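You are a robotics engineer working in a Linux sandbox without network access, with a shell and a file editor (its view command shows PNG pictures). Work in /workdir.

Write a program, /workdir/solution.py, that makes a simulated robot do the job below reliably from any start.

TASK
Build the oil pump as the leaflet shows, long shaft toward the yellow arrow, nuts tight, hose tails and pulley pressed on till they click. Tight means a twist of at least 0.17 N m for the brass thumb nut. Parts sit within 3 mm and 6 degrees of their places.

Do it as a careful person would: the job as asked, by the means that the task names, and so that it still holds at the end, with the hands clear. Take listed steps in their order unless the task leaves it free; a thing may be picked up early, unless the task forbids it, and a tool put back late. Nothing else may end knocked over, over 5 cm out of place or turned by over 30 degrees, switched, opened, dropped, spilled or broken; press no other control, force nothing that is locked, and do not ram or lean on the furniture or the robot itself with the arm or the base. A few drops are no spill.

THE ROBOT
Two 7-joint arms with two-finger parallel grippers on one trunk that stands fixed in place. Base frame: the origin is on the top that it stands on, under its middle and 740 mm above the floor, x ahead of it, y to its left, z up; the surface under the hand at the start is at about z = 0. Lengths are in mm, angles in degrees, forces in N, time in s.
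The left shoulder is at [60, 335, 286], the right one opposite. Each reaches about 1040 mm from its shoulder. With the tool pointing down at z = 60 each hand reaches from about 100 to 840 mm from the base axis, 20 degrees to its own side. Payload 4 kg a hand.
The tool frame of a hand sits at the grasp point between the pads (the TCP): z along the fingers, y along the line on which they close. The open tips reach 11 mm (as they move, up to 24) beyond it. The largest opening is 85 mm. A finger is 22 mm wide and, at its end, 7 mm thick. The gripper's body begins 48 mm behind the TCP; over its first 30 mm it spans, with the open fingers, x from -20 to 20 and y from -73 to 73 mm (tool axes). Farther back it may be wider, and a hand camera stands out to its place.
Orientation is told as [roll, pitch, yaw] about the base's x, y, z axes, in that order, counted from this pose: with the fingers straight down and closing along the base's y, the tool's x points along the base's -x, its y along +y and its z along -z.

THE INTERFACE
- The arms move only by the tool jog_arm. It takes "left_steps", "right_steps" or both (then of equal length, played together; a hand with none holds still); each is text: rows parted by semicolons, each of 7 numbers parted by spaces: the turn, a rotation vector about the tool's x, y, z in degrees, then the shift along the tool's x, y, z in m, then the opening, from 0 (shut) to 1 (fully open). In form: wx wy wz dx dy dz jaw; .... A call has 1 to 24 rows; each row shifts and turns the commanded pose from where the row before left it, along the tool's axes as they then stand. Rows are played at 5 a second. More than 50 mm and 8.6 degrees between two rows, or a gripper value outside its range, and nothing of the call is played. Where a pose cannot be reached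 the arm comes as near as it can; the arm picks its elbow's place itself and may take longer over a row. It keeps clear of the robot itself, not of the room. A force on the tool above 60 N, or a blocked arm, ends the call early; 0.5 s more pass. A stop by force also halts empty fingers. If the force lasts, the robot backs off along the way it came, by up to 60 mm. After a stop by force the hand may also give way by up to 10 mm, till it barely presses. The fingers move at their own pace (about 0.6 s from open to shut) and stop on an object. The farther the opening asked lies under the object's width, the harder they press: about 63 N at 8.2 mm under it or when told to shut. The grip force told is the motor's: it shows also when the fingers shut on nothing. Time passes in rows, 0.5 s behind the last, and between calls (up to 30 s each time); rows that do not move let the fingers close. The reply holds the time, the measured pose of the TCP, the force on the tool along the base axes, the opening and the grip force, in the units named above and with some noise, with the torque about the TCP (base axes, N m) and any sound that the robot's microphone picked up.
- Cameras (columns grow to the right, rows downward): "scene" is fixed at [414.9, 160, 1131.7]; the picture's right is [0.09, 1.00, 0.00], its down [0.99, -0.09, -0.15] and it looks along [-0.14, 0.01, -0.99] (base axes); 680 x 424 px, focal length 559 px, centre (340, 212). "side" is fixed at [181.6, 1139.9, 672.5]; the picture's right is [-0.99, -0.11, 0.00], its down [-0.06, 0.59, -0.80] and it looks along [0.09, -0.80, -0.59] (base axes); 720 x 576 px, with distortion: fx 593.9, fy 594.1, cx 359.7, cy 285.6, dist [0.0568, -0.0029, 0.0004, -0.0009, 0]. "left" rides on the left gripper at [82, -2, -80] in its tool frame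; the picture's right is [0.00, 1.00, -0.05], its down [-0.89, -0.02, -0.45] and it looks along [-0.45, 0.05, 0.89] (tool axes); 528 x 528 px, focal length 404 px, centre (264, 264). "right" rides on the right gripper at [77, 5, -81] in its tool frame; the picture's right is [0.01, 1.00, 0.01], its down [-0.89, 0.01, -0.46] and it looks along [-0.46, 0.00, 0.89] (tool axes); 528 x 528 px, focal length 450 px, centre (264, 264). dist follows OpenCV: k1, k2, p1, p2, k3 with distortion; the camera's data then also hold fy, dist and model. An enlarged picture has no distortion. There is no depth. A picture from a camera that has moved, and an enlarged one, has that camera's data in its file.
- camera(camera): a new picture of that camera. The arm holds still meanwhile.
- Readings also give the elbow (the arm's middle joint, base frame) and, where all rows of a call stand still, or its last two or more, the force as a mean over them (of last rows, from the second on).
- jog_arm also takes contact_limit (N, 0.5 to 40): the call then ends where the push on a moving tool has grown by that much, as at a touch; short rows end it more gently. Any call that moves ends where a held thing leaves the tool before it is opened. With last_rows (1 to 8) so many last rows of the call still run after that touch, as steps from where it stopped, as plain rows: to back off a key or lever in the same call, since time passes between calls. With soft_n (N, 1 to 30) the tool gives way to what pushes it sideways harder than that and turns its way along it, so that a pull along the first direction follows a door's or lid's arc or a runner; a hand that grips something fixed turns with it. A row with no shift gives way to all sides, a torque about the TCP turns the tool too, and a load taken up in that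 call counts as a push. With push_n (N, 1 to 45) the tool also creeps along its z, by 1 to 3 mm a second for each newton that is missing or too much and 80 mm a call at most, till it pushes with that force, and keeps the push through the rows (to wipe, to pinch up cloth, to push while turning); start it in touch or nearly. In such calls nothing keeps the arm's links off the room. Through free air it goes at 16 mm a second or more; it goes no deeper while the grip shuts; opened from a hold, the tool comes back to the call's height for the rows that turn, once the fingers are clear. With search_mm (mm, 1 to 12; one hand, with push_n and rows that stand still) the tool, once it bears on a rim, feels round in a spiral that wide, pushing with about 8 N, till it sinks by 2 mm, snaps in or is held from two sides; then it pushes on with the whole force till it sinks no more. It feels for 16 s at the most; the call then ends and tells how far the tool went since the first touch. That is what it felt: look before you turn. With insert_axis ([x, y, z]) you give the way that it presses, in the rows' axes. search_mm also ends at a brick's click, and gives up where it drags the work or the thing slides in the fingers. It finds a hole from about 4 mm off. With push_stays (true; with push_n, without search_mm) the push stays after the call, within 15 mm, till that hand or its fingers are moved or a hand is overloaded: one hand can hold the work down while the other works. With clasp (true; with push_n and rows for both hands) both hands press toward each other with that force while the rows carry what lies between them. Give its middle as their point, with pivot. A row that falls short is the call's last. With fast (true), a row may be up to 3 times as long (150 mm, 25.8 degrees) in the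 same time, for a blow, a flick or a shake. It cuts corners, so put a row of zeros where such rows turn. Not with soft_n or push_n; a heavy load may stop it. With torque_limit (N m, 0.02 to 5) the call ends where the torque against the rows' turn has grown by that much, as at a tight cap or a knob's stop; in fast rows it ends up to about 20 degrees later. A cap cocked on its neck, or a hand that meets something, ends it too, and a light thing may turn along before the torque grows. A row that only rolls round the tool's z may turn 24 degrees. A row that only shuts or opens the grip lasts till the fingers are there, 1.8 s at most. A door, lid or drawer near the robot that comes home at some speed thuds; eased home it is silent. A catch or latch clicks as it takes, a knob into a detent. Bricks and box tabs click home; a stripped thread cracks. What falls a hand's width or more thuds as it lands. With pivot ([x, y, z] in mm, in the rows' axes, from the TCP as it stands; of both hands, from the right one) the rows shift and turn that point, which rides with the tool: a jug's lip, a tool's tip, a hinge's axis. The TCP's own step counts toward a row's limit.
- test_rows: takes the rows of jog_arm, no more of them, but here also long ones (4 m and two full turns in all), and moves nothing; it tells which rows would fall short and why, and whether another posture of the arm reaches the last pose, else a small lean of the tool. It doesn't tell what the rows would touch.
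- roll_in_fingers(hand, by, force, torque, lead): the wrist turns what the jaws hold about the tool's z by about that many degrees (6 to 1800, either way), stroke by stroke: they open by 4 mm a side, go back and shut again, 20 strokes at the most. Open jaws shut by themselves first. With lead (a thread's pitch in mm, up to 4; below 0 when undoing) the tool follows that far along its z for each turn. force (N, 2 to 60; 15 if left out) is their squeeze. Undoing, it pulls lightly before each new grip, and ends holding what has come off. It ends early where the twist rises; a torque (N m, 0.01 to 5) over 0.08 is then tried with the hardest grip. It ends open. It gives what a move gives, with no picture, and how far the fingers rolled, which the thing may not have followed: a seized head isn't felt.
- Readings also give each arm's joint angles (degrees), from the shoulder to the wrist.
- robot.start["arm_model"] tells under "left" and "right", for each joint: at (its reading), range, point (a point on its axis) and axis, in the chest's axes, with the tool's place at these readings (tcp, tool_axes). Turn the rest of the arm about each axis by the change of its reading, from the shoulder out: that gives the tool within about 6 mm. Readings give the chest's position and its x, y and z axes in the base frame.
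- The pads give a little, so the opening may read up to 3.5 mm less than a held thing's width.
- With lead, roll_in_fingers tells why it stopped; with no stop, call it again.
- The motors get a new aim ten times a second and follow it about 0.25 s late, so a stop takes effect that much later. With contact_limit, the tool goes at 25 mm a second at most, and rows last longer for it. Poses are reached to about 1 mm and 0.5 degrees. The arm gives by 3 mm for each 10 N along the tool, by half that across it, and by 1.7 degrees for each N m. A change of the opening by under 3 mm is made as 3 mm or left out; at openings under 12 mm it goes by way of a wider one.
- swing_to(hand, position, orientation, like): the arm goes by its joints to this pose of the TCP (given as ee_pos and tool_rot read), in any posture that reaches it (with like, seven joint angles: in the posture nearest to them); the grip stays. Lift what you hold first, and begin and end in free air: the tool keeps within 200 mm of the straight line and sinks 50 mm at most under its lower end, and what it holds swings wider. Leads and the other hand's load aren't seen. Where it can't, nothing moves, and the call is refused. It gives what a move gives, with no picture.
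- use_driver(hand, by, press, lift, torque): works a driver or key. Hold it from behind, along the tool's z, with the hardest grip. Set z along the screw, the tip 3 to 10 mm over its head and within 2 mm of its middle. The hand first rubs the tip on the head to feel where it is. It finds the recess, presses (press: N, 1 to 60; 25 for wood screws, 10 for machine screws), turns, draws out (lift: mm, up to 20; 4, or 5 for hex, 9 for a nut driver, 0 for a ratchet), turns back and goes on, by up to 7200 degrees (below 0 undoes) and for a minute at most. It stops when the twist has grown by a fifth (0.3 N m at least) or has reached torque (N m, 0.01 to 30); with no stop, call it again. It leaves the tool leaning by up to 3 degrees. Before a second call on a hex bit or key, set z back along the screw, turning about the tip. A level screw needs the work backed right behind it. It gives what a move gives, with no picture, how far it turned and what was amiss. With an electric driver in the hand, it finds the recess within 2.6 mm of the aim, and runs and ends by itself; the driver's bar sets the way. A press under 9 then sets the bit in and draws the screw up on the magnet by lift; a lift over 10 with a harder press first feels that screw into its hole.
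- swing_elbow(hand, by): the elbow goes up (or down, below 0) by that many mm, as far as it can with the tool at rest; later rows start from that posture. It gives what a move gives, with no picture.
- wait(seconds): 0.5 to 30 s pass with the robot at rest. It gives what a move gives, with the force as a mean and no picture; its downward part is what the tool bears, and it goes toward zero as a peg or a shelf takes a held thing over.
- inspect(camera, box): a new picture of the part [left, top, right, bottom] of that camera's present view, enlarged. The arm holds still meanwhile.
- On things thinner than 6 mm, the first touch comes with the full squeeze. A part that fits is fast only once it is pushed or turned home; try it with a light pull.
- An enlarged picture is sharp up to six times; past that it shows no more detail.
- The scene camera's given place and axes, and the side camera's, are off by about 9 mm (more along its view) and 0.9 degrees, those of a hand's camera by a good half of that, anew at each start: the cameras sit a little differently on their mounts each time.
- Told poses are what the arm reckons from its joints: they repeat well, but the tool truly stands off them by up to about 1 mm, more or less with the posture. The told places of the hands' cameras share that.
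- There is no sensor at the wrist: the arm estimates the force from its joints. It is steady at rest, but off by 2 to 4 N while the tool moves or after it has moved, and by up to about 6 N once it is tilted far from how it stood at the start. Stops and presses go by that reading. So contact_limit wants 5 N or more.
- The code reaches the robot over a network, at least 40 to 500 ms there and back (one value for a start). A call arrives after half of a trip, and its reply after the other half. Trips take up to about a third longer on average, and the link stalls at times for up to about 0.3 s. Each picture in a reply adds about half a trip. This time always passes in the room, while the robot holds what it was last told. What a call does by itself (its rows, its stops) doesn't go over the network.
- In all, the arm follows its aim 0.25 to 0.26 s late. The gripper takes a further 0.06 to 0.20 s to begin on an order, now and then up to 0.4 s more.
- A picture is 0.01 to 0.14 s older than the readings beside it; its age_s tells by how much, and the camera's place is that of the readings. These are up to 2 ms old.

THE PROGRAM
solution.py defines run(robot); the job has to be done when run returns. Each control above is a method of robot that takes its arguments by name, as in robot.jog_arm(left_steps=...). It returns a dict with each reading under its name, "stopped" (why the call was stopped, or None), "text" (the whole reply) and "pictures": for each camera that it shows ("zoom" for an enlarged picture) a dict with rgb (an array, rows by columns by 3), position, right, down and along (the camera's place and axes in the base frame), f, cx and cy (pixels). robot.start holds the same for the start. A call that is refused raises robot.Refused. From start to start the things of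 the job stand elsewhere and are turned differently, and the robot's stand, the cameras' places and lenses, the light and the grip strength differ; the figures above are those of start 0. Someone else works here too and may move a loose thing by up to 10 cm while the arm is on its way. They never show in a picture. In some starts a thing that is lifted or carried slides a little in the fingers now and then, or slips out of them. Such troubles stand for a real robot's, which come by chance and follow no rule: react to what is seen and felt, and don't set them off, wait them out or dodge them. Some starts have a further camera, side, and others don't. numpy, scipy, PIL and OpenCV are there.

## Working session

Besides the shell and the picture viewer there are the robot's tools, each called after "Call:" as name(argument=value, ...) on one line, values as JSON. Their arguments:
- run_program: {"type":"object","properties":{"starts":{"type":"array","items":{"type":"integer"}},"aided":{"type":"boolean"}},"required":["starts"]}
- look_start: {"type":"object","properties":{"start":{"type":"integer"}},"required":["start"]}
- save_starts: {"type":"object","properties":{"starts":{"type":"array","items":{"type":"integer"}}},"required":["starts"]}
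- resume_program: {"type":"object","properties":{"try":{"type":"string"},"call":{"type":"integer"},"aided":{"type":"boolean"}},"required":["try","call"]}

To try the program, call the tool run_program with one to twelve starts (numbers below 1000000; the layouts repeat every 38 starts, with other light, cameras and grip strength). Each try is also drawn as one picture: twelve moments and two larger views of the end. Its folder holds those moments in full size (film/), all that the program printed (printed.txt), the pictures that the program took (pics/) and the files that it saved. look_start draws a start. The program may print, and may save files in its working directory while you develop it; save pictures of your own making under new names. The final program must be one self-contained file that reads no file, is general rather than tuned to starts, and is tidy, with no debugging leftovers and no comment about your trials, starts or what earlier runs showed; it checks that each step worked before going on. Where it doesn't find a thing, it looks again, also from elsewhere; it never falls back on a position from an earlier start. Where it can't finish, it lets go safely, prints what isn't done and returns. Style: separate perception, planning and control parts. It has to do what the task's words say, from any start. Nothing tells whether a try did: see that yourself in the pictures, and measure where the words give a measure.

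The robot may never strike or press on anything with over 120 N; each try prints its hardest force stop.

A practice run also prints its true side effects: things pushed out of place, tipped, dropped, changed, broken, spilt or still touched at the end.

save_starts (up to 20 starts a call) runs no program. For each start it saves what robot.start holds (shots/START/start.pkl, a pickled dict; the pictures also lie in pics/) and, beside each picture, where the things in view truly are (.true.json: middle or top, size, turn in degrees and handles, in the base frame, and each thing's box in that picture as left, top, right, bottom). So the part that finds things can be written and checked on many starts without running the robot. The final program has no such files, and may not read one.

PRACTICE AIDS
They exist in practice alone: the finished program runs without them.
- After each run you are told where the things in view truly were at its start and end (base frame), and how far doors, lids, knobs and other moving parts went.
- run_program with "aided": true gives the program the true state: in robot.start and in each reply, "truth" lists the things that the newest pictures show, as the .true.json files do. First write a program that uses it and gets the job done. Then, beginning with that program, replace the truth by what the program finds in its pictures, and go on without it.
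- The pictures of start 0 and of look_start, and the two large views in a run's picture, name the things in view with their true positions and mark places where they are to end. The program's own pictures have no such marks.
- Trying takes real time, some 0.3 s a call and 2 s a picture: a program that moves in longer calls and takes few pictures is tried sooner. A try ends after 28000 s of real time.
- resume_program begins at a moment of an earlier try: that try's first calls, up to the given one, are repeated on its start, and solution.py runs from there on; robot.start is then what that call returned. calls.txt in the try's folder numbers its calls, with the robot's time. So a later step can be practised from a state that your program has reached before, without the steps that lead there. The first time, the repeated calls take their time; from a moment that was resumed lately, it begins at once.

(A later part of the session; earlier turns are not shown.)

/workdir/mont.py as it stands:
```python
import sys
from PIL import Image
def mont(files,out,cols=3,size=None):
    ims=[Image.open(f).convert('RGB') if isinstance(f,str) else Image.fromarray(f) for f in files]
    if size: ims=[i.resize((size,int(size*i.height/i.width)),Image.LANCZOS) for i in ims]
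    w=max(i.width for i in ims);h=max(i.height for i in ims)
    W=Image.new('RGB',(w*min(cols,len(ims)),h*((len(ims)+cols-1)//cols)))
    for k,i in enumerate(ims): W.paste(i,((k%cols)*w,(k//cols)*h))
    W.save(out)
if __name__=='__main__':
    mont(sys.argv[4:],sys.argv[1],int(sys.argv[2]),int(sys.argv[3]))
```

```bash
cd /workdir && cat src/00_head.py src/10_shape.py src/15_parts.py
```

```text
"""Builds the gear oil pump of the leaflet with two arms.

Units are millimetres, degrees and newtons.  A pose is a 4 x 4 matrix.
Layout of the file: geometry, part models, perception, planning, control, the job.
"""
import itertools
from dataclasses import dataclass, field

import cv2
import numpy as np
from scipy import ndimage
from scipy.spatial.transform import Rotation

# ======================================================================================
# Geometry
# ======================================================================================

X, Y, Z = np.eye(3)
HANDS = ("left", "right")
TOOL_DOWN = np.diag([-1.0, 1.0, -1.0])


def unit(v):
    v = np.asarray(v, float)
    return v / np.maximum(np.linalg.norm(v, axis=-1, keepdims=True), 1e-12)


def wrap(angle, period=360.0):
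    return (angle + period / 2) % period - period / 2


def heading(v):
    return np.degrees(np.arctan2(v[1], v[0]))


def level(angle):
    """The level unit vector(s) with this heading."""
    a = np.radians(angle)
    return np.stack([np.cos(a), np.sin(a), np.zeros_like(a)], axis=-1)


def angle_between(a, b):
    return np.degrees(np.arccos(np.clip(unit(a) @ unit(b), -1, 1)))


def turn(axis, angle=None):
    """Rotation matrix about an axis, or of a rotation vector given in degrees."""
    vector = np.asarray(axis, float) if angle is None else unit(axis) * angle
    return cv2.Rodrigues(np.radians(vector))[0]


def turn_vector(rotation):
    return Rotation.from_matrix(rotation).as_rotvec(degrees=True)


def turn_onto(a, b):
    """The shortest rotation that takes direction a to direction b."""
    axis = np.cross(a, b)
    if np.linalg.norm(axis) < 1e-9:
        axis = np.cross(a, X if abs(a[0]) < 0.9 else Y)
    return turn(axis, angle_between(a, b))


def pose(position=(0, 0, 0), rotation=None):
    result = np.eye(4)
    result[:3, 3] = position
    if rotation is not None:
        result[:3, :3] = rotation
    return result


def inverse(frame):
    rotation = frame[:3, :3].T
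    return pose(-rotation @ frame[:3, 3], rotation)


def apply(frame, points):
    return np.asarray(points, float) @ frame[:3, :3].T + frame[:3, 3]


def shifted(frame, offset):
    return pose(frame[:3, 3] + offset, frame[:3, :3])


def nudge(change):
    """The pose for three shifts and a rotation vector."""
    return pose(change[:3], turn(change[3:6]))


def gap(a, b):
    """Distance and angle between two poses."""
    cosine = (np.trace(a[:3, :3].T @ b[:3, :3]) - 1) / 2
    return np.linalg.norm(a[:3, 3] - b[:3, 3]), np.degrees(np.arccos(np.clip(cosine, -1, 1)))


def blend(a, b, share):
    rotation = a[:3, :3] @ turn(turn_vector(a[:3, :3].T @ b[:3, :3]) * share)
    return pose(a[:3, 3] + share * (b[:3, 3] - a[:3, 3]), rotation)


# ======================================================================================
# Models: convex solids and the edges that a camera sees on them
# ======================================================================================

def circle(radius, z, at=(0, 0), count=None):
    count = count or int(np.clip(4 * radius, 16, 48))
    return level(np.arange(count) * 360 / count) * radius + (*at, z)


def rectangle(half_x, half_y, z, rounding=0.0):
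    """Corners of a level rectangle, anticlockwise."""
    arc = np.linspace(0, 90, 5) if rounding else np.zeros(1)
    return np.vstack([level(90 * k + arc) * rounding + (sx * (half_x - rounding), sy * (half_y - rounding), z)
                      for k, (sx, sy) in enumerate(((1, 1), (-1, 1), (-1, -1), (1, -1)))])


class Shape:
    """A rigid thing in its own frame, at nominal size."""

    def __init__(self, spacing=1.5):
        self.spacing = spacing
        self.edges = np.zeros((0, 6))     # point and tangent
        self.cones = np.zeros((0, 5))     # axis x and y, height, radius, slope: round faces, for their outlines
        self.planes = np.zeros((0, 4))    # outward normal and offset, solid by solid
        self.firsts = []                  # each solid's first plane
        self.skin = np.zeros((0, 3))      # points on the solids' rims

    def ring(self, radius, z, at=(0, 0), keep=None):
        points = circle(radius, z, at)
        rows = np.hstack([points, unit(np.cross(Z, points - (*at, z)))])
        self.edges = np.vstack([self.edges, rows if keep is None else rows[keep(points)]])

    def line(self, *corners):
        for a, b in itertools.pairwise(np.array(corners, float)):
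            count = max(1, round(np.linalg.norm(b - a) / self.spacing))
            points = a + np.outer((np.arange(count) + 0.5) / count, b - a)
            self.edges = np.vstack([self.edges, np.hstack([points, np.tile(unit(b - a), (count, 1))])])

    def loop(self, corners):
        self.line(*corners, corners[0])

    def solid(self, lower, upper):
        """A convex solid between two level, anticlockwise polygons with parallel sides."""
        normals = unit(np.cross(np.roll(lower, -1, 0) - lower, upper - lower))
        sides = np.column_stack([normals, (normals * lower).sum(1)])
        self.firsts.append(len(self.planes))
        self.planes = np.vstack([self.planes, sides, (0, 0, -1, -lower[0, 2]), (0, 0, 1, upper[0, 2])])
        self.skin = np.vstack([self.skin, lower, upper])

    def prism(self, corners, top):
        self.solid(corners, corners * (1, 1, 0) + Z * top)

    def revolve(self, profile, at=(0, 0), rings=True):
        """A turned body, from (radius, height) pairs in rising order."""
        for radius, z in profile if rings else ():
            self.ring(radius, z, at)
        for (r0, z0), (r1, z1) in itertools.pairwise(profile):
            if z1 > z0:
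                self.solid(circle(r0, z0, at, 16), circle(r1, z1, at, 16))
                count = max(1, round((z1 - z0) / self.spacing))
                rows = [(*at, z0 + t * (z1 - z0), r0 + t * (r1 - r0), (r1 - r0) / (z1 - z0))
                        for t in (np.arange(count) + 0.5) / count]
                self.cones = np.vstack([self.cones, rows])

    def outline(self, eye):
        """Rows of point and tangent: the edges and the round faces' outlines that show from the eye."""
        rows = [self.edges]
        centre, radius, slope = self.cones[:, :3], self.cones[:, 3], self.cones[:, 4]
        sight = eye - centre
        cosine = (radius + slope * sight[:, 2]) / np.maximum(np.hypot(sight[:, 0], sight[:, 1]), 1e-6)
        for side in (-1, 1):
            outward = level(heading(sight.T) + side * np.degrees(np.arccos(np.clip(cosine, -1, 1))))
            grazing = np.hstack([centre + outward * radius[:, None], unit(Z + outward * slope[:, None])])
            rows.append(grazing[abs(cosine) < 0.95])
        rows = np.vstack(rows)
        return rows[~self.hides(rows[:, :3], eye)]

    def hides(self, points, eye, grow=-0.08):
        """Which points have one of the solids, grown by so much, between them and the eye."""
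        normals = self.planes[:, :3].T.astype(np.float32)
        room = (self.planes[:, 3] + grow).astype(np.float32) - points.astype(np.float32) @ normals
        speed = (eye - points).astype(np.float32) @ normals + np.float32(1e-9)
        crossing = room / speed
        enter = np.maximum.reduceat(np.where(speed < 0, crossing, 0), self.firsts, axis=1)
        leave = np.minimum.reduceat(np.where(speed > 0, crossing, 1), self.firsts, axis=1)
        return (enter < leave).any(1)

    def distance(self, points):
        """A lower bound of each point's distance from the solids; negative inside."""
        beyond = points @ self.planes[:, :3].T - self.planes[:, 3]
        return np.maximum.reduceat(beyond, self.firsts, axis=1).min(1)

    @property
    def middle(self):
        return (self.skin.min(0) + self.skin.max(0)) / 2

    @property
    def reach(self):
        return np.linalg.norm(self.skin - self.middle, axis=1).max()


@dataclass(eq=False)
class Body:
    """A shape somewhere in the world."""
    kind: str
    pose: np.ndarray
    scale: float = 1.0
    score: float = 0.0
    shape: Shape = None

    def __post_init__(self):
        self.shape = self.shape or SHAPES[self.kind]

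    def at(self, new_pose):
        return Body(self.kind, new_pose, self.scale, self.score, self.shape)

    def world(self, points):
        return apply(self.pose, np.asarray(points, float) * self.scale)

    def local(self, points):
        return (np.asarray(points, float) - self.pose[:3, 3]) @ self.pose[:3, :3] / self.scale

    @property
    def middle(self):
        return self.world(self.shape.middle)

    @property
    def axis(self):
        return self.pose[:3, 2]

    @property
    def reach(self):
        return self.shape.reach * self.scale

    @property
    def skin(self):
        return self.world(self.shape.skin)

    def distance(self, points):
        return self.shape.distance(self.local(points)) * self.scale

    def hides(self, points, eye, grow=-0.08):
        return self.shape.hides(self.local(points), self.local(eye), grow)


# The pump's frame: origin in the middle of the base's top face, x toward the yellow arrow.
# A loose part's frame: origin in the middle of its underside, z up as it sits in the pump.
SHAFTS = ((18, 0), (-18, 0))
DOWELS = ((52, 0), (-52, 0))
STUDS = ((50, 34), (-50, -34), (50, -34), (-50, 34))
PORTS = ((0, 33), (0, -33))
BASE_HEIGHT, PLATE_HEIGHT, STUD_TOP = 33.0, 6.0, 41.0
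TEETH = 10


def base_shape():
    shape, plate = Shape(4.0), PLATE_HEIGHT - BASE_HEIGHT
    shape.prism(rectangle(105, 58, -BASE_HEIGHT), plate)
    shape.loop(rectangle(105, 58, plate))
    shape.loop(np.array([(67.6, 0, 0), (98.7, -18.5, 0), (98.7, 18.5, 0)]) + Z * (plate + 1.8))
    shape.prism(rectangle(61, 45, plate, 8), 0)
    shape.loop(rectangle(61.1, 45.1, 0, 8))
    for at in SHAFTS:
        shape.ring(10.15, 0, at)
    for at in DOWELS:
        shape.ring(5.05, 0, at)
    for at in STUDS:
        shape.revolve([(3, 0), (3, STUD_TOP - 1)], at, rings=False)
        shape.ring(2, STUD_TOP, at)
        bolt = np.sign(at) * (90, 43)
        shape.ring(8.55, plate + 2.8, bolt)
        shape.prism(circle(8.5, plate, bolt, 12), plate + 2.8)
        shape.prism(circle(6, plate, bolt, 12), plate + 7)
    return shape


SHAPES={"base":base_shape()}
```

```bash
cd /workdir && cat src/20_view.py src/25_fit.py
```

```text
# ======================================================================================
# Perception
# ======================================================================================

class View:
    """A picture with its camera.  `told` is the reported camera pose, `pose` the corrected one."""

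    def __init__(self, picture, correction=None):
        self.rgb = np.ascontiguousarray(picture["rgb"], np.uint8)
        self.f = float(picture["f"])
        self.centre = np.array([picture["cx"], picture["cy"]], float) - 0.5
        self.radial = float(picture["dist"][0]) if picture.get("dist") is not None else 0.0
        u, _, vt = np.linalg.svd(np.column_stack([picture[k] for k in ("right", "down", "along")]))
        self.told = pose(picture["position"], u @ vt)
        self.pose = self.told if correction is None else self.told @ correction
        self.usable = np.ones(self.rgb.shape[:2], bool)
        self._smooth = {}

    @property
    def eye(self):
        return self.pose[:3, 3]

    def project(self, points):
        local = (np.asarray(points, float) - self.eye) @ self.pose[:3, :3]
        flat = local[..., :2] / np.maximum(local[..., 2:], 1.0)
        if self.radial:
            flat = flat * (1 + self.radial * np.minimum((flat ** 2).sum(-1, keepdims=True), 1.0))
        return self.centre + self.f * flat

    def at_height(self, pixels, z):
        """The points at height z that these pixels show."""
        flat = (np.asarray(pixels, float) - self.centre) / self.f
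        rays = np.concatenate([flat, np.ones_like(flat[..., :1])], -1) @ self.pose[:3, :3].T
        return self.eye + rays * (z - self.eye[2]) / np.minimum(rays[..., 2:], -1e-3)

    def pixels_per_mm(self, point):
        return self.f / max((np.asarray(point) - self.eye) @ self.pose[:3, 2], 1.0)

    def shows(self, pixels, margin=1):
        """Which pixels lie inside the picture and are not covered by the robot."""
        rows, columns = self.usable.shape
        u, v = pixels[..., 0], pixels[..., 1]
        inside = (u >= margin) & (v >= margin) & (u <= columns - 1 - margin) & (v <= rows - 1 - margin)
        return inside & self.usable[np.clip(v + 0.5, 0, rows - 1).astype(int),
                                    np.clip(u + 0.5, 0, columns - 1).astype(int)]

    def smooth(self, sigma):
        """The blurred picture on a square-root scale, which evens out edges in light and shade."""
        if sigma not in self._smooth:
            self._smooth[sigma] = cv2.GaussianBlur(16 * np.sqrt(self.rgb.astype(np.float32) + 8), (0, 0), sigma)
        return self._smooth[sigma]


def sample(image, pixels):
    """Interpolated values of an image at an array of pixels, shaped (rows, columns, 2)."""
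    return cv2.remap(image, pixels.astype(np.float32), None, cv2.INTER_LINEAR, borderMode=cv2.BORDER_REPLICATE)


class Grid:
    """Square cells over the part of the base plane that the arms can reach."""

    def __init__(self, cell):
        self.cell = cell
        self.corner = np.array([-250.0, -1100.0])
        x, y = np.arange(-250, 1200, cell), np.arange(-1100, 1100, cell)
        self.xy = np.stack(np.meshgrid(x, y, indexing="ij"), -1).astype(float)
        self.shape = self.xy.shape[:2]

    def points(self, z):
        return np.concatenate([self.xy, np.full(self.shape + (1,), float(z))], -1)

    def index(self, points):
        cells = np.rint((np.asarray(points)[..., :2] - self.corner) / self.cell).astype(int)
        return np.clip(cells[..., 0], 0, self.shape[0] - 1), np.clip(cells[..., 1], 0, self.shape[1] - 1)


def is_green(rgb):
    r, g, b = np.moveaxis(np.asarray(rgb, np.float32), -1, 0)
    return (g > 1.18 * r + 4) & (g > 0.92 * b)


def is_yellow(rgb):
    r, g, b = np.moveaxis(np.asarray(rgb, np.float32), -1, 0)
    return (r > 100) & (r > 0.9 * g) & (g > 0.62 * r) & (b < 0.56 * g)


def spot_pump(views):
    """Rough (score, x, y, heading) of the green base on its black plate with the yellow arrow."""
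    grid = Grid(5.0)
    evidence = np.zeros(grid.shape + (3,), np.float32)
    for view in views:
        value = view.rgb.max(-1)
        dark = (value < 0.45 * np.median(value)) & (np.ptp(view.rgb, axis=-1) < 22)
        layers = ((is_green(view.rgb), 25), (dark, 2), (is_yellow(view.rgb), 2))
        for k, (mask, z) in enumerate(layers):
            pixels = view.project(grid.points(z))
            seen = sample(mask.astype(np.float32), pixels) * view.shows(pixels)
            evidence[..., k] = np.maximum(evidence[..., k], seen)
    span = np.arange(-26, 27) * grid.cell
    dx, dy = np.meshgrid(span, span, indexing="ij")
    best = (0.0, 0.0, 0.0, 0.0)
    for yaw in range(0, 360, 10):
        c, s, _ = level(yaw)
        u, v = dx * c + dy * s, dy * c - dx * s
        block = (abs(u) < 58) & (abs(v) < 43)
        plate = (abs(u) < 100) & (abs(v) < 55) & (abs(u) > 62)
        arrow = np.hypot(u - 85, v) < 18
        score = np.ones(grid.shape, np.float32)
        for k, kernel in enumerate((block, plate & ~arrow, arrow)):
            score *= cv2.filter2D(evidence[..., k], -1, (kernel / kernel.sum()).astype(np.float32))
        cell = np.unravel_index(score.argmax(), score.shape)
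        best = max(best, (float(score[cell]), *grid.xy[cell], float(yaw)))
    return best


def visible_edges(body, view, others=()):
    """The body's edge samples, in its own frame, that this view should show."""
    rows = body.shape.outline(body.local(view.eye))
    points = body.world(rows[:, :3])
    across = np.linalg.norm(np.cross(rows[:, 3:] @ body.pose[:3, :3].T, unit(points - view.eye)), axis=1)
    seen = view.shows(view.project(points), 2) & (across > 0.3)
    sight = unit(body.middle - view.eye)
    for other in others:
        offset = other.middle - view.eye
        if seen.any() and np.linalg.norm(np.cross(offset, sight)) < other.reach + body.reach:
            seen[seen] = ~other.hides(points[seen], view.eye)
    return rows[seen]


def edge_pixels(body, view, rows):
    """Pixels and unit normals of edge samples."""
    pixels = view.project(body.world(rows[:, :3]))
    along = unit(view.project(body.world(rows[:, :3] + 0.2 * rows[:, 3:])) - pixels)
    return pixels, along[:, ::-1] * (1, -1)


def edges_across(view, pixels, normals, reach):
    """Offsets and strengths of the four clearest picture edges on each normal, within `reach` pixels."""
    step = 1.0 if reach < 16 else 2.0
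    count = int(reach / step) + 2
    offsets = np.arange(-count, count + 1) * step
    lines = pixels[:, None] + offsets[:, None] * normals[:, None]
    sideways = 1.5 * step * normals[:, None, ::-1] * (1, -1)
    image = view.smooth(0.8 * step)
    left, middle, right = (sample(image, lines + k * sideways) for k in (-1, 0, 1))
    profile = (left + middle + right) / 3
    slope = np.linalg.norm(profile[:, 2:] - profile[:, :-2], axis=-1) / 2
    before, here, after = slope[:, :-2], slope[:, 1:-1], slope[:, 2:]
    askew = np.linalg.norm(right - left, axis=-1)[:, 2:-2] / 3
    strength = np.where((here >= before) & (here > after), np.maximum(here - 1.2 * askew, 0), 0)
    place = offsets[2:-2] + step * 0.5 * (after - before) / np.maximum(2 * here - before - after, 1e-6)
    order = np.argsort(-strength, axis=1)[:, :4]
    strength = np.take_along_axis(strength, order, 1)
    return np.where(strength > 0, np.take_along_axis(place, order, 1), 1e3), strength


def clarity(strength):
    """How much an edge of this strength counts, from 0 to 1."""
    return strength ** 2 / (strength ** 2 + 3.5 ** 2)


def edge_support(body, view, others=(), tolerance=0.3):
    """The share of the body's expected edges that the picture has, and how many were expected."""
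    rows = visible_edges(body, view, others)
    if len(rows) < 6:
        return 0.0, len(rows)
    slack = max(1.0, tolerance * view.pixels_per_mm(body.middle))
    offsets, strength = edges_across(view, *edge_pixels(body, view, rows), 2 * slack)
    return float((clarity(strength) * np.exp(-0.5 * (offsets / slack) ** 4)).max(1).mean()), len(rows)


def fit_edges(arrange, spread, reaches, others=(), begin=None):
    """Finds the parameters at which model edges lie on picture edges.

    `arrange(parameters)` gives (body, view) pairs, `spread` is each parameter's expected
    size, and `reaches` are the search distances in mm of the successive rounds.
    """
    spread = np.asarray(spread, float)
    values = np.zeros(len(spread)) if begin is None else np.array(begin, float)
    for reach in reaches:
        matches = []
        for body, view in arrange(values):
            rows = visible_edges(body, view, others)
            if len(rows) < 6:
                matches.append(None)
                continue
            pixels, normals = edge_pixels(body, view, rows)
            density = view.pixels_per_mm(body.middle)
            span = max(2.0, reach * density)
            offsets, strength = edges_across(view, pixels, normals, span)
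            merit = clarity(strength) * np.sqrt(strength / (strength[:, :1] + 1e-6))
            matches.append((rows[:, :3], pixels, normals / span, offsets / span, merit))
        found = [m for m in matches if m]
        if not found:
            break

        def travel(trial):
            return np.concatenate([((view.project(body.world(m[0])) - m[1]) * m[2]).sum(1)
                                   for (body, view), m in zip(arrange(trial), matches) if m])

        jacobian = np.column_stack([travel(values + step) / 0.01 for step in np.diag(0.01 * spread)])
        offsets, merit = (np.vstack([m[k] for m in found]) for k in (3, 4))
        change = np.zeros(len(spread))
        for width in (0.7, 0.55, 0.45, 0.35, 0.3, 0.25):
            weights = merit / (1 + ((offsets - (jacobian @ change)[:, None]) / width) ** 2) ** 2
            pick = weights.argmax(1)[:, None]
            weight = np.take_along_axis(weights, pick, 1)[:, 0] / (2 * width) ** 2
            target = np.take_along_axis(offsets, pick, 1)[:, 0]
            change = np.linalg.solve(jacobian.T * weight @ jacobian + np.eye(len(spread)),
                                     jacobian.T @ (weight * target) - values / spread)
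        values = values + change * spread
    return values


class EdgeField:
    """Edge strength by direction in a window of a view, for sliding outlines over it."""
    DIRECTIONS = 8

    def __init__(self, view, point, radius, density):
        self.view = view
        native = view.pixels_per_mm(point)
        self.zoom = min(1.5, density / native)
        self.density = native * self.zoom
        half = int(radius * self.density) + 4
        self.origin = view.project(point) - half / self.zoom
        window = np.stack(np.meshgrid(*[np.arange(2 * half + 1)] * 2), -1) / self.zoom + self.origin
        image = sample(view.smooth(max(0.6, round(0.6 / self.zoom, 1))), window)
        gx, gy = (cv2.Sobel(image, cv2.CV_32F, *order, scale=1 / 8) for order in ((1, 0), (0, 1)))
        xx, yy, xy = (gx * gx).sum(-1), (gy * gy).sum(-1), (gx * gy).sum(-1)
        strength = np.sqrt(np.hypot(xx - yy, 2 * xy))
        crisp = clarity(1.3 * np.maximum(strength - 0.8 * cv2.GaussianBlur(strength, (0, 0), 2.0), 0))
        crisp *= view.shows(window)
        doubled = np.arctan2(2 * xy, xx - yy)
        layers = []
        for k in range(self.DIRECTIONS):
            aligned = crisp * np.maximum(np.cos(doubled - 2 * np.pi * k / self.DIRECTIONS), 0) ** 2
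            layers.append(cv2.GaussianBlur(aligned.astype(np.float32), (0, 0), 0.6))
        self.layers = np.array(layers)

    def slide(self, body, distance, others=(), most=140):
        """The body moved, at its height, to where its outline suits the picture best."""
        rows = visible_edges(body, self.view, others)
        if len(rows) < 10:
            return Body(body.kind, body.pose, body.scale, 0.0, body.shape)
        pixels, normals = edge_pixels(body, self.view, rows[::1 + len(rows) // most])
        cells = np.rint((pixels - self.origin) * self.zoom).astype(int)
        bins = np.rint(np.arctan2(normals[:, 1], normals[:, 0]) / np.pi * self.DIRECTIONS).astype(int)
        span, size = int(distance * self.density) + 1, self.layers.shape[1]
        total = np.zeros((2 * span + 1, 2 * span + 1), np.float32)
        for (u, v), k in zip(cells.tolist(), (bins % self.DIRECTIONS).tolist()):
            if span <= u < size - span and span <= v < size - span:
                total += self.layers[k, v - span:v + span + 1, u - span:u + span + 1]
        shift = (np.array(cv2.minMaxLoc(total)[3]) - span) / self.zoom
        anchor = body.world(rows[:, :3].mean(0))
        moved = self.view.at_height(self.view.project(anchor) + shift, anchor[2])
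        return Body(body.kind, shifted(body.pose, moved - anchor), body.scale, total.max() / len(cells), body.shape)
```

```bash
cd /workdir && cat src/40_kin.py src/45_path.py dev/collect.py
```

```text
# ======================================================================================
# Planning
# ======================================================================================

class Kinematics:
    """One arm's chain: roll and pitch joints by turns, straight up when all read zero."""

    def __init__(self, start, hand):
        model = start["arm_model"][hand]
        chest = pose(start["chest position"], np.array(start["chest axes"], float).T)
        points = apply(chest, model["point"])
        axes = unit(np.array(model["axis"], float) @ chest[:3, :3].T)
        undo = np.eye(4)
        self.points, self.axes = np.zeros((7, 3)), np.zeros((7, 3))
        for k, reading in enumerate(model["at"]):
            self.points[k], self.axes[k] = apply(undo, points[k]), undo[:3, :3] @ axes[k]
            undo = undo @ self._about(points[k], axes[k], -reading)
        self.tool = undo @ chest @ pose(model["tcp"], np.array(model["tool_axes"], float).T)
        self.limits = np.array(model["range"], float)
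        self.signs = np.sign([axis[1 if k % 2 else 2] for k, axis in enumerate(self.axes)])
        self.shoulder = np.array([*self.points[0, :2], self.points[1, 2]])
        self.upper, self.fore = np.diff(self.points[[1, 3, 5], 2])
        self.hand = self.tool[2, 3] - self.points[5, 2]
        self.sideways = self.points[5, 1] - self.points[0, 1]

    @staticmethod
    def _about(point, axis, angle):
        rotation = turn(axis * angle)
        return pose(point - rotation @ point, rotation)

    def forward(self, joints):
        """The tool's pose, and a point on each joint's axis, and the axes."""
        frame, points, axes = np.eye(4), [], []
        for point, axis, angle in zip(self.points, self.axes, joints):
            points.append(apply(frame, point))
            axes.append(frame[:3, :3] @ axis)
            frame = frame @ self._about(point, axis, angle)
        return frame @ self.tool, np.array(points), np.array(axes)

    def posture(self, tool):
        """Joint angles with the elbow up for a tool pose; the stretched arm's if it is too far."""
        wrist = tool[:3, 3] - self.hand * tool[:3, 2] - self.shoulder
        out = np.sqrt(max(wrist[0] ** 2 + wrist[1] ** 2 - self.sideways ** 2, 1.0))
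        swing = heading(wrist) - np.degrees(np.arctan2(self.sideways, out))
        cosine = (out ** 2 + wrist[2] ** 2 - self.upper ** 2 - self.fore ** 2) / (2 * self.upper * self.fore)
        bend = np.arccos(np.clip(cosine, -1, 1))
        lean = np.arctan2(out, wrist[2]) - np.arctan2(self.fore * np.sin(bend), self.upper + self.fore * np.cos(bend))
        forearm = turn(Z * swing) @ turn(Y * np.degrees(lean + bend))
        rest = forearm.T @ tool[:3, :3] @ self.tool[:3, :3].T
        roll, pitch = heading(rest[:, 2]), np.degrees(np.arccos(np.clip(rest[2, 2], -1, 1)))
        spin = heading([-rest[2, 0], rest[2, 1]])
        if abs(roll) > 125:
            roll, pitch, spin = roll + 180, -pitch, spin + 180
        return wrap(self.signs * np.array([swing, np.degrees(lean), 0, np.degrees(bend), roll, pitch, spin]))

    def margin(self, joints):
        """Degrees to spare at the tightest joint; the rolls need room for the elbow's drift."""
        below = joints - self.limits[:, 0] - (10, 5, 10, 16, 20, 6, 22)
        above = self.limits[:, 1] - joints - (10, 5, 10, 4, 20, 6, 22)
        return min(below.min(), above.min())

    def follow(self, joints, tools):
        """The postures that the least joint motion gives along a path of tool poses."""
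        postures = []
        for goal in tools:
            for _ in range(2):
                tool, points, axes = self.forward(joints)
                jacobian = np.vstack([np.cross(axes, tool[:3, 3] - points).T / 1000, axes.T])
                error = np.r_[(goal[:3, 3] - tool[:3, 3]) / 1000,
                              np.radians(turn_vector(goal[:3, :3] @ tool[:3, :3].T))]
                step = jacobian.T @ np.linalg.solve(jacobian @ jacobian.T + 1e-5 * np.eye(6), error)
                joints = joints + np.degrees(step)
            postures.append(joints)
        return postures

    def spheres(self, joints):
        """Centres and radii of spheres that cover the arm from its foot to the fingertips."""
        tool, points, _ = self.forward(joints)
        corners = [self.shoulder * (1, 1, 0), self.shoulder, points[3], points[5], apply(tool, (0, 0, -150))]
        links = [np.linspace(a, b, n, endpoint=False) for a, b, n in zip(corners, corners[1:], (6, 8, 6, 3))]
        hand = apply(tool, [(20, 0, -150), (70, 0, -100), (0, 0, -90), (0, 0, -45), (0, 0, 0)])
        return np.vstack(links + [hand]), np.r_[np.full(23, 52.0), 65, 32, 72, 72, 50]


ROW_MM, ROW_DEGREES = 46.0, 8.4


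def straight(a, b, step=ROW_MM):
    """Poses from a (left out) to b, one for each row."""
    distance, angle = gap(a, b)
    count = max(1, int(np.ceil(max(distance / step, angle / ROW_DEGREES))))
    return [blend(a, b, k / count) for k in range(1, count + 1)]


def paced(poses):
    """Resamples a dense path into rows, with a short last one to settle on."""
    cost = np.cumsum([0] + [max(d / ROW_MM, a / ROW_DEGREES) + 1e-6
                            for d, a in map(gap, poses, poses[1:])])
    ease = min(0.3, cost[-1] / 2)
    marks = np.r_[np.linspace(0, cost[-1] - ease, int(np.ceil(cost[-1] - ease)) + 1)[1:], cost[-1]]
    places = np.interp(marks, cost, np.arange(len(poses)))
    steps = np.minimum(places.astype(int), len(poses) - 2)
    return [blend(poses[k], poses[k + 1], place - k) for k, place in zip(steps, places)]


def transit(kinematics, joints, start, goal, height):
    """A path that rises to `height`, swings round the shoulder with the elbow up, and sinks onto the goal."""
    first, last = (shifted(p, Z * max(0.0, height - p[2, 3])) for p in (start, goal))
    begin, end = kinematics.posture(first), kinematics.posture(last)
    if begin[5] * joints[5] < 0:
        begin = begin * (1, 1, 1, 1, 1, -1, 1) + (0, 0, 0, 0, 180, 0, 180)
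    begin = joints + wrap(begin - joints)
    offsets = [inverse(kinematics.forward(q)[0]) @ p for q, p in ((begin, first), (end, last))]
    middle = []
    for share in np.linspace(0, 1, 3 + int(np.abs(end - begin).max() / 8)):
        tool = kinematics.forward(begin + share * (end - begin))[0] @ blend(*offsets, share)
        line = first[2, 3] + share * (last[2, 3] - first[2, 3])
        middle.append(shifted(tool, Z * max(0.0, line - tool[2, 3])))
    return paced([start] + middle + [goal])


import pickle,time,builtins
from PIL import Image
_log=open('log.txt','w'); _t0=time.time()
def log(*a): builtins.print('%.0f'%(time.time()-_t0),*a,file=_log,flush=True)
class Arm0:
    def __init__(s,robot,hand):
        s.robot=robot; s.hand=hand; s.kin=Kinematics(robot.start,hand); s.take(robot.start); s.aim=s.pose; s.opening=85
        s.mount=inverse(s.pose)@View(robot.start['pictures'][hand]).told; s.data=[]
    def take(s,r):
        h=s.hand; s.r=r
        s.pose=pose(r[h+'_ee_pos'],Rotation.from_euler('xyz',r[h+'_tool_rot'],degrees=True).as_matrix()@TOOL_DOWN); s.joints=np.array(r[h+'_joint angles'])
    def play(s,poses,**kw):
        rows=[]
        for p in poses:
            d=inverse(s.aim)@p; s.aim=p
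            rows.append(' '.join('%.6f'%v for v in [*turn_vector(d[:3,:3]),*d[:3,3]/1000,s.opening/85]))
        for i in range(0,len(rows),24):
            s.take(s.robot.jog_arm(**{s.hand+'_steps':';'.join(rows[i:i+24])},**kw))
            if s.r['stopped']: break
        log(s.hand,len(rows),s.r['t'],s.pose[:3,3],np.round(gap(s.pose,s.aim),2),s.joints,s.r[s.hand+'_force'],s.r['stopped'])
        if s.r['stopped'] or gap(s.pose,s.aim)[0]>2.5: s.aim=s.pose; log(s.r['text'])
    def go(s,goal,height=150): s.play(transit(s.kin,s.joints,s.aim,goal,height)+[goal])
    def shot(s,tag,box=None):
        p=s.robot.camera(camera=s.hand)['pictures'][s.hand] if box is None else s.robot.inspect(camera=s.hand,box=[int(x) for x in box])['pictures']['zoom']
        s.data.append((tag,p,s.pose,s.joints,{k:v for k,v in s.r.items() if k!='pictures'}))
    def zoom(s,tag,P,rad):
        v=View(s.robot.start['pictures'][s.hand]); v.pose=s.pose@s.mount
        u=v.project(P); w=int(np.clip(rad*v.pixels_per_mm(P),44,264)); u=np.clip(u,w,528-w).astype(int)
        s.shot(tag,[u[0]-w,u[1]-w,u[0]+w,u[1]+w])
    def best(s,poses):
        def cost(p):
            q=s.kin.posture(p); return np.abs(q-s.joints).max()+20*max(0,10-s.kin.margin(q))+3*max(0,-q[1])
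        return min(poses,key=cost)
def run(robot):
    sc,x,y,yaw=spot_pump([View(p) for p in robot.start['pictures'].values()]); log(sc,x,y,yaw)
    pump=pose([x,y,30],turn(Z,yaw))
    arms={h:Arm0(robot,h) for h in HANDS}
    def park(a):
        d=pump[:3,3]-a.kin.shoulder; az=heading(d)+(45 if a.hand=='left' else -45)
        az=np.clip(az,-40,0) if a.hand=='left' and yaw>120 else az
        a.go(a.best([pose(a.kin.shoulder+level(az)*270+Z*120,turn(Z,w)@TOOL_DOWN) for w in range(0,360,20)]),330)
    park(arms['right'])
    for h in HANDS:
        a=arms[h]
        for u in ((380,0) if h=='left' else (-400,0)):
            eye=apply(pump,[u,30,470])
            if np.linalg.norm((eye-a.kin.shoulder)[:2])<230: eye[:2]=a.kin.shoulder[:2]+unit((eye-a.kin.shoulder)[:2])*230
            if np.linalg.norm((eye-a.kin.shoulder)[:2])>620: eye[:2]=a.kin.shoulder[:2]+unit((eye-a.kin.shoulder)[:2])*620
            d=unit(apply(pump,[u,0,-30])-eye)
            g=a.best([pose(eye,turn_onto(-Z,d)@turn(Z,w)@TOOL_DOWN)@inverse(a.mount) for w in range(0,360,15)])
            a.go(g,330); a.shot('survey')
            for bx,by in ((0,0),(240,0),(0,240),(240,240)): a.shot('tile',[bx,by,bx+288,by+288])
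        az=heading(pump[:3,3]-a.kin.shoulder)
        order=1 if wrap(heading(a.pose[:3,0])-az)<0 else -1
        for w,z,tilt,off in ((-120,150,0,0),(-40,220,0,20),(40,130,-15,0),(120,150,15,0)):
            R=turn(Z,az+180+w*order)@TOOL_DOWN@turn(Y,tilt)
            a.go(pose(pump[:3,3]-R[:,2]*z-R[:,0]*off,R),130); a.zoom('cal',pump[:3,3]+Z*10,85)
        a.shot('fingers')
        a.opening=20; a.play([a.aim]*5); a.zoom('fingers',apply(a.pose,[8,0,5]),30)
        if h=='left':
            a.opening=85
            park(a)
    pickle.dump(({h:arms[h].data for h in HANDS},pump),open('data.pkl','wb'))
```

```bash
cd /workdir && cat dev/m1.py dev/tools.py dev/m4.py dev/m3.py; rm -f dev/cal.pkl.bak; df -h /workdir | tail -1; cat shots/0/pics/000_scene.true.json | head -c 2500
```

```text
from tools import *
out={}
for run in ['006_start3','006_start24','006_start34','007_start0']:
  D,p=pickle.load(open(f'/workdir/runs/{run}/data.pkl','rb'))
  for h in HANDS:
    t=time.time()
    V=[View(d[1]) for d in D[h] if d[0]=='cal']
    B=[]
    for v in V:
        F=EdgeField(v,p[:3,3],170,.6)
        b=max([F.slide(Body('base',p@pose((0,0,0),turn(Z,w)),s),30) for w in range(-12,13,2) for s in (.92,.945,.97,1,1.03)],key=lambda b:b.score)
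        arr=lambda x:[(b.at(b.pose@nudge(x)),v)]
        x=fit_edges(arr,[3,3,10,1,1,2],[3,2,1.2,.8]); b=arr(x)[0][0]; B.append(b)
    # corr from point correspondences
    pts=np.array([[60,45,0],[-60,45,0],[60,-45,0],[-60,-45,0]],float)
    from scipy.optimize import least_squares
    def arr(x):
        b=Body('base',p@pose(x[:3],turn(Z,x[3])),.96+x[4]); return [(b,moved(v,v.told@nudge(x[5:11]))) for v in V]
    sp=np.array([30,30,15,10,.04,5,5,5,.5,.5,.5])
    r=least_squares(lambda x:np.r_[np.concatenate([(w.project(b.world(pts))-v.project(b0.world(pts))).ravel() for (b,w),v,b0 in zip(arr(x),V,B)]),x/sp*.3],np.zeros(11),x_scale=sp)
    def arr2(x):
        return [(b,moved(w,shifted(w.pose,x[11+3*i:14+3*i]))) for i,(b,w) in enumerate(arr(x))]
    x=fit_edges(arr2,np.r_[sp,[.15]*12],[1.5,1,.7,.5],begin=np.r_[r.x,[0]*12])
    print(run,h,'rms',np.sqrt((r.fun**2).mean()).round(2),x[:11].round(3),x[11:].round(2),[round(edge_support(*a)[0],2) for a in arr2(x)],round(time.time()-t,1))
    out[run,h]=arr2(x),nudge(x[5:11])
pickle.dump(out,open('/workdir/dev/cal.pkl','wb'))
mont([draw(v,[b]) for k in [('007_start0','left'),('006_start24','right')] for b,v in out[k][0][1:]],'/workdir/v/a.png',3)
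import pickle,glob,sys,time
sys.path.insert(0,'/workdir')
from mont import mont
from core import *
import copy
np.set_printoptions(suppress=True,linewidth=200)
def moved(v,p):
    w=copy.copy(v); w.pose=p; return w
def draw(v,bodies,others=(),im=None,col=(255,0,0),up=1):
    im=cv2.resize(v.rgb,None,fx=up,fy=up,interpolation=cv2.INTER_CUBIC) if im is None else im
    for b in bodies:
        rows=visible_edges(b,v,[o for o in others if o is not b])
        for u in (v.project(b.world(rows[:,:3]))+.5)*up-.5: cv2.circle(im,(int(round(u[0]*16)),int(round(u[1]*16))),14,col,-1,cv2.LINE_AA,4)
    return im
def all_rows(shape,eye):
    h=shape.hides; shape.hides=lambda p,e,g=0:np.zeros(len(p),bool)
    r=shape.outline(eye); shape.hides=h
    return r
def fit_dims(build,dims,pairs,pose_spread,reaches,sig=1.5,shared=None,quiet=False):
    """dims: dict; pairs: [(body,view)], each with own camera nudge (about the body)"""
    names=list(dims); d=np.array([dims[n] for n in names],float); d0=d.copy(); pairs=list(pairs); nd=len(d)
    acc=np.zeros((len(pairs),6)); ps=np.array(pose_spread,float)
    for reach in reaches:
        sh=build(**dict(zip(names,d))); shs=[build(**dict(zip(names,d+1e-4*e))) for e in np.eye(nd)]
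        Js=[];O=[];M=[]
        for i,(b,v) in enumerate(pairs):
            b=Body(b.kind,b.pose,b.scale,0,sh); pairs[i]=(b,v)
            eye=b.local(v.eye); rows=all_rows(sh,eye); ok=~sh.hides(rows[:,:3],eye)&v.shows(v.project(b.world(rows[:,:3])),3)
            px,n=edge_pixels(b,v,rows[ok]); span=max(2,reach*v.pixels_per_mm(b.middle))
            o,s=edges_across(v,px,n,span); J=np.zeros((len(px),nd+6*len(pairs)))
            for k in range(nd):
                r2=all_rows(shs[k],eye)
                if len(r2)==len(rows): J[:,k]=((v.project(b.world(r2[ok,:3]))-px)*n).sum(1)/1e-4*sig
            for k in range(6): J[:,nd+6*i+k]=((v.project(b.at(b.pose@nudge(np.eye(6)[k]*1e-3)).world(rows[ok,:3]))-px)*n).sum(1)/1e-3*ps[k]
            Js.append(J/span);O.append(o/span);M.append(clarity(s)*np.sqrt(s/(s[:,:1]+1e-6)))
        J=np.vstack(Js);O=np.vstack(O);M=np.vstack(M);ch=np.zeros(J.shape[1])
        for w in (.7,.55,.45,.35,.3,.25):
            W=M/(1+((O-(J@ch)[:,None])/w)**2)**2;p=W.argmax(1)[:,None];W=np.take_along_axis(W,p,1)[:,0]/(2*w)**2;T=np.take_along_axis(O,p,1)[:,0]
            ch=np.linalg.solve(J.T*W@J+np.eye(len(ch)),J.T@(W*T)-np.r_[(d-d0)/sig,(acc/ps).ravel()])
        d=d+ch[:nd]*sig; c=ch[nd:].reshape(-1,6)*ps; acc+=c
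        sh=build(**dict(zip(names,d)))
        pairs=[(Body(b.kind,b.pose@nudge(x),b.scale,0,sh),v) for (b,v),x in zip(pairs,c)]
    if not quiet: print({n:round(float(x),2) for n,x in zip(names,d)},np.round([edge_support(b,v)[0] for b,v in pairs],2))
    return dict(zip(names,d)),pairs
from m3 import *
def bush(r,h,c,c2,ri,ro,zi):
    s=Shape(); s.revolve([(r-c,0),(r,c2),(r,h-c2),(r-c,h)]); s.ring(ro,h); s.edges=np.vstack([s.edges]); return s
def nut(rn,hn,r,h,c,c2,ro,cb):
    s=Shape(); s.revolve([(rn-cb,0),(rn,cb),(rn,hn),(r,hn),(r,h-c2),(r-c,h)]); s.ring(ro,h); return s
def pulley(r,h,a,b,ri,c,d,ro):
    s=Shape(); s.revolve([(r,0),(r,a),(ri,c),(ri,d),(r,b),(r,h)]); s.ring(ro,h); return s
def dowel(r,h,c,c2):
    s=Shape(); s.revolve([(r,15),(r,h-c2)],rings=False); s.revolve([(r,h-c2),(r-c,h)]); return s
def gear(r,c,z0,z1,rr,w0,w1,w2,rt,e,ch,rt2,h,hs=None,r2=None,c3=None,c4=None):
    s=Shape()
    s.revolve([(r-c,0),(r,c),(r,z0)]); s.revolve([(rr,z0),(rr,z1)],rings=False)
    s.ring(rr,z1,keep=lambda p:abs(wrap(heading(p.T),36))>10)
    s.revolve([(r,z1),(r,h-c),(r-c,h)] if hs is None else [(r,z1),(r,hs-c4),(r-c4,hs),(r2,hs),(r2,h-c3),(r2-c3,h)])
    for k in range(10):
        R=turn(Z,36*k)
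        top=np.array([(rr-.1,-w0,z1),(17,-w1,z1),(19.2,-w2,z1),(rt,0,z1),(19.2,w2,z1),(17,w1,z1),(rr-.1,w0,z1)])@R.T
        s.line(*top)
        full=np.array([(rr-.4,-w0-e,z0+ch),(17,-w1-e,z0+ch),(19.4,-w2-e,z0+ch),(rt2,-.7,z0+ch),(rt2,.7,z0+ch),(19.4,w2+e,z0+ch),(17,w1+e,z0+ch),(rr-.4,w0+e,z0+ch)])@R.T
        s.prism(full,z1-ch); s.line(*full[1:7])
        for j in (3,4): s.line(full[j],full[j]*(1,1,0)+Z*(z1-ch))
    return s
def tail(r,c,c2,o0,o1,h0,h1,af,rn,rb,b0,b1,b2,h):
    s=Shape(); s.revolve([(r-c,0),(r,c2),(r,o0),(r,o1),(r,h0)])
    hexa=circle(af/np.sqrt(3),h0,count=6)@turn(Z,30).T; s.prism(hexa,h1); s.loop(hexa); s.loop(hexa+Z*(h1-h0))
    for q in hexa: s.line(q,q+Z*(h1-h0))
    s.revolve([(rn,h1),(rn,b0),(rb,b0),(rn,b1),(rb,b1),(rn,b2),(rb,b2),(rn,h)]); return s
def case(hx,hy,h,rs,rd,rc,sw,s1,s2,s3):
    s=Shape(4); s.prism(rectangle(hx,hy,0,8),h); s.loop(rectangle(hx,hy,h,8)); s.loop(rectangle(hx,hy,0,8))
    for a in STUDS: s.ring(rs,h,a)
    for a in DOWELS: s.ring(rd,h,a)
    for a in SHAFTS: s.ring(rc,h,a,keep=lambda p:p[:,0]*np.sign(a[0])>7.5)
    for k in (1,-1): s.line(*(np.array([(sw,21,0),(sw,s1,0),(s3,s2,0),(-s3,s2,0),(-sw,s1,0),(-sw,21,0)])*k+Z*h))
    return s
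def cover(hx,hy,h,rs,rd,rb,hb,c,ro,py,rp,hp,rpi,cp):
    s=Shape(4); s.prism(rectangle(hx,hy,0,8),h); s.loop(rectangle(hx,hy,h,8)); s.loop(rectangle(hx,hy,0,8))
    for a in STUDS: s.ring(rs,h,a)
    for a in DOWELS: s.ring(rd,h,a)
    for a in SHAFTS: s.revolve([(rb,h),(rb,hb-c),(rb-c,hb)],a)
    s.ring(ro,hb,SHAFTS[0])
    for k in (1,-1): s.revolve([(rp,h),(rp,hp-cp)],(0,k*py)); s.ring(rpi,hp,(0,k*py))
    return s
g=dict(r=6,c=1.2,z0=13,z1=32.8,rr=13.5,w0=1.55,w1=1.95,w2=1.25,rt=21.1,e=.6,ch=1,rt2=21.5)
T=lambda x,y,w,z=0:pose([x,y,z],turn(Z,w))
J={'bush':(bush,dict(r=10,h=13.6,c=.8,c2=.8,ri=6,ro=7,zi=1),T(463,261,0)),
'nut':(nut,dict(rn=7.5,hn=9,r=12.4,h=21,c=1,c2=1,ro=3.8,cb=.6),T(393,534,0)),
'pulley':(pulley,dict(r=24,h=16,a=3,b=13,ri=17,c=7,d=9,ro=4.2),T(392,90,0)),
'dowel':(dowel,dict(r=5,h=42,c=1,c2=1),T(209,-64,0,5)),
'sg':(gear,dict(g,h=45.6),T(460,197,170)),
'lg':(gear,dict(g,h=86,hs=73,r2=4,c3=1,c4=.6),T(203,253,-104)),
'tail':(tail,dict(r=5.5,c=1.3,c2=1.5,o0=4,o1=6,h0=11,h1=20.2,af=17,rn=5.2,rb=6.4,b0=25,b1=30.7,b2=36.4,h=42.2),pose([361,-103,8],turn(Z,176)@turn(Y,96))@pose([0,0,-20])),
'case':(case,dict(hx=61,hy=45,h=20,rs=3.5,rd=5.2,rc=22.8,sw=7,s1=35.5,s2=39.5,s3=3),T(236,511,77)),
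'cover':(cover,dict(hx=61,hy=45,h=12,rs=3.5,rd=5.2,rb=13,hb=26,c=1,ro=7,py=33,rp=10.5,hp=14,rpi=6.3,cp=.5),T(427,705,-2))}
ims=[]
for n,(f,d,T0) in J.items():
    V=G(n); b=Body(n,T0,.9525,0,f(**d))
    pairs=[]
    for v in V:
        arr=lambda x:[(b.at(b.pose@nudge(x)),v)]
        pairs+=arr(fit_edges(arr,[1,1,.3,.1,.1,1] if n!='tail' else [.5,1,1,1,1,3],[2,1.5,1,.6]))
    print(n,[p[0].pose[:3,3].round(1).tolist() for p in pairs])
    dd,pairs=fit_dims(f,d,pairs,[.3,.3,.1,.05,.05,.5] if n!='tail' else [.3,.3,.3,.5,.5,2],[1.5,1.2,1,.7,.5,.4,.3],sig=.7)
    ims.append(draw(pairs[0][1],[pairs[0][0]]))
mont(ims,'/workdir/v/a.png',3)
from tools import *
C=pickle.load(open('cal.pkl','rb'))
D,p=pickle.load(open('/workdir/runs/007_start0/data.pkl','rb'))
def G(n): return [View(d[1],C['007_start0',h][1]) for h in D for d in D[h] if d[0]==n]
def rect(v,T,hx,hy,k,step):
    U,V=np.meshgrid(np.arange(-hx,hx,1/k),np.arange(hy,-hy,-1/k))
    P=apply(T,np.stack([U,V,0*U],-1)*.9525)
    im=sample(v.rgb,v.project(P))
    for a in range(-hx//step*step+step,hx,step):
        for b in range(-hy//step*step+step,hy,step): cv2.circle(im,(int((a+hx)*k),int((hy-b)*k)),2 if a%10==0 and b%10==0 else 0,(0,0,255),-1)
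    return im
if __name__=='__main__':
    Rt=turn(Z,176)@turn(Y,6)
    mont([rect(G('sg')[1],pose([460,197,31.2],turn(Z,170)),24,24,14,1),rect(G('tail')[1],pose([361,-103,8],Rt@turn(X,-25)),24,24,14,1)],'/workdir/v/a.png',2)
/dev/vda        252G  2.2G   80G   3% /
{"time_s": 0.0, "things": [{"name": "gear case", "centre": [236.0, 511.0, 9.0], "size": [116.0, 86.0, 19.0], "yaw": 77.0, "tilt": 0, "foot_top_z": [0.0, 19.0], "handles": [[209.0, 540.0, 9.0]], "box": [467, 163, 530, 213]}, {"name": "pump cover", "centre": [427.0, 705.0, 12.0], "size": [116.0, 86.0, 25.0], "yaw": 178.0, "tilt": 0, "foot_top_z": [0.0, 24.0], "box": [582, 245, 627, 306]}, {"name": "long shaft gear", "centre": [203.0, 253.0, 41.0], "size": [41.0, 39.0, 82.0], "yaw": -104.0, "tilt": 0, "foot_top_z": [0.0, 82.0], "box": [359, 171, 380, 193]}, {"name": "short shaft gear", "centre": [460.0, 197.0, 22.0], "size": [41.0, 39.0, 44.0], "yaw": 170.0, "tilt": 0, "foot_top_z": [0.0, 43.0], "box": [343, 305, 364, 327]}, {"name": "bronze bush", "centre": [463.0, 261.0, 6.0], "size": [19.0, 19.0, 13.0], "yaw": 67.0, "tilt": 0, "foot_top_z": [0.0, 13.0], "box": [381, 309, 391, 319]}, {"name": "dowel pin", "centre": [183.0, -30.0, 25.0], "size": [10.0, 10.0, 40.0], "yaw": -155.0, "tilt": 0, "foot_top_z": [5.0, 45.0], "box": [222, 179, 230, 187]}, {"name": "bronze bush", "centre": [241.0, -139.0, 6.0], "size": [19.0, 19.0, 13.0], "yaw": 43.0, "tilt": 0, "foot_top_z": [0.0, 13.0]}, {"name": "dowel pin", "centre": [209.0, -64.0, 25.0], "size": [10.0, 10.0, 40.0], "yaw": 145.0, "tilt": 0, "foot_top_z": [5.0, 45.0], "box": [205, 194, 214, 201]}, {"name": "hose tail", "centre": [361.0, -103.0, 8.0], "size": [16.0, 19.0, 40.0], "yaw": 176.0, "tilt": 96, "foot_top_z": [-3.0, 18.0]}, {"name": "hose tail", "centre": [418.0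, 295.0, 8.0], "size": [16.0, 19.0, 40.0], "yaw": 66.0, "tilt": 96, "foot_top_z": [-3.0, 18.0], "box": [391, 283, 412, 295]}, {"name": "brass thumb nut", "centre": [393.0, 534.0, 10.0], "size": [24.0, 24.0, 20.0], "yaw": 127.0, "tilt": 0, "foot_top_z": [0.0, 20.0], "box": [514, 259, 528, 272]}, {"name": "brass thumb nut", "centre": [275.0, 712.0, 10.0], "size": [24.0, 24.0, 20.0], "yaw": -44.0, "tilt": 0, "foot_top_z": [0.0, 20.0], "box": [594, 192, 608, 205]}, {"name": "brass thumb nut", "centre": [345.0, 394.0, 10.0], "size": [24.0, 24.0, 20.0], "yaw": -16.0, "tilt": 0, "foot_top_z": [0.0, 20.0], "box": [441, 241, 454, 253]}, {"name": "brass thumb nut", "centre": [357.0, 457.0, 10.0], "size": [24.0, 24.0, 20.0], "yaw": -18.0, "tilt": 0, "foot_top_z": [0.0, 20.0], "box": [473, 245, 487, 257]}, {"name": "belt pulley", "centre": [392.0, 90.0, 7.0], "size": [46.0, 46.0, 15.0], "yaw": -16.0, "tilt": 0, "foot_top_z": [0.0, 15.0], "box": [283, 273, 307, 2
```

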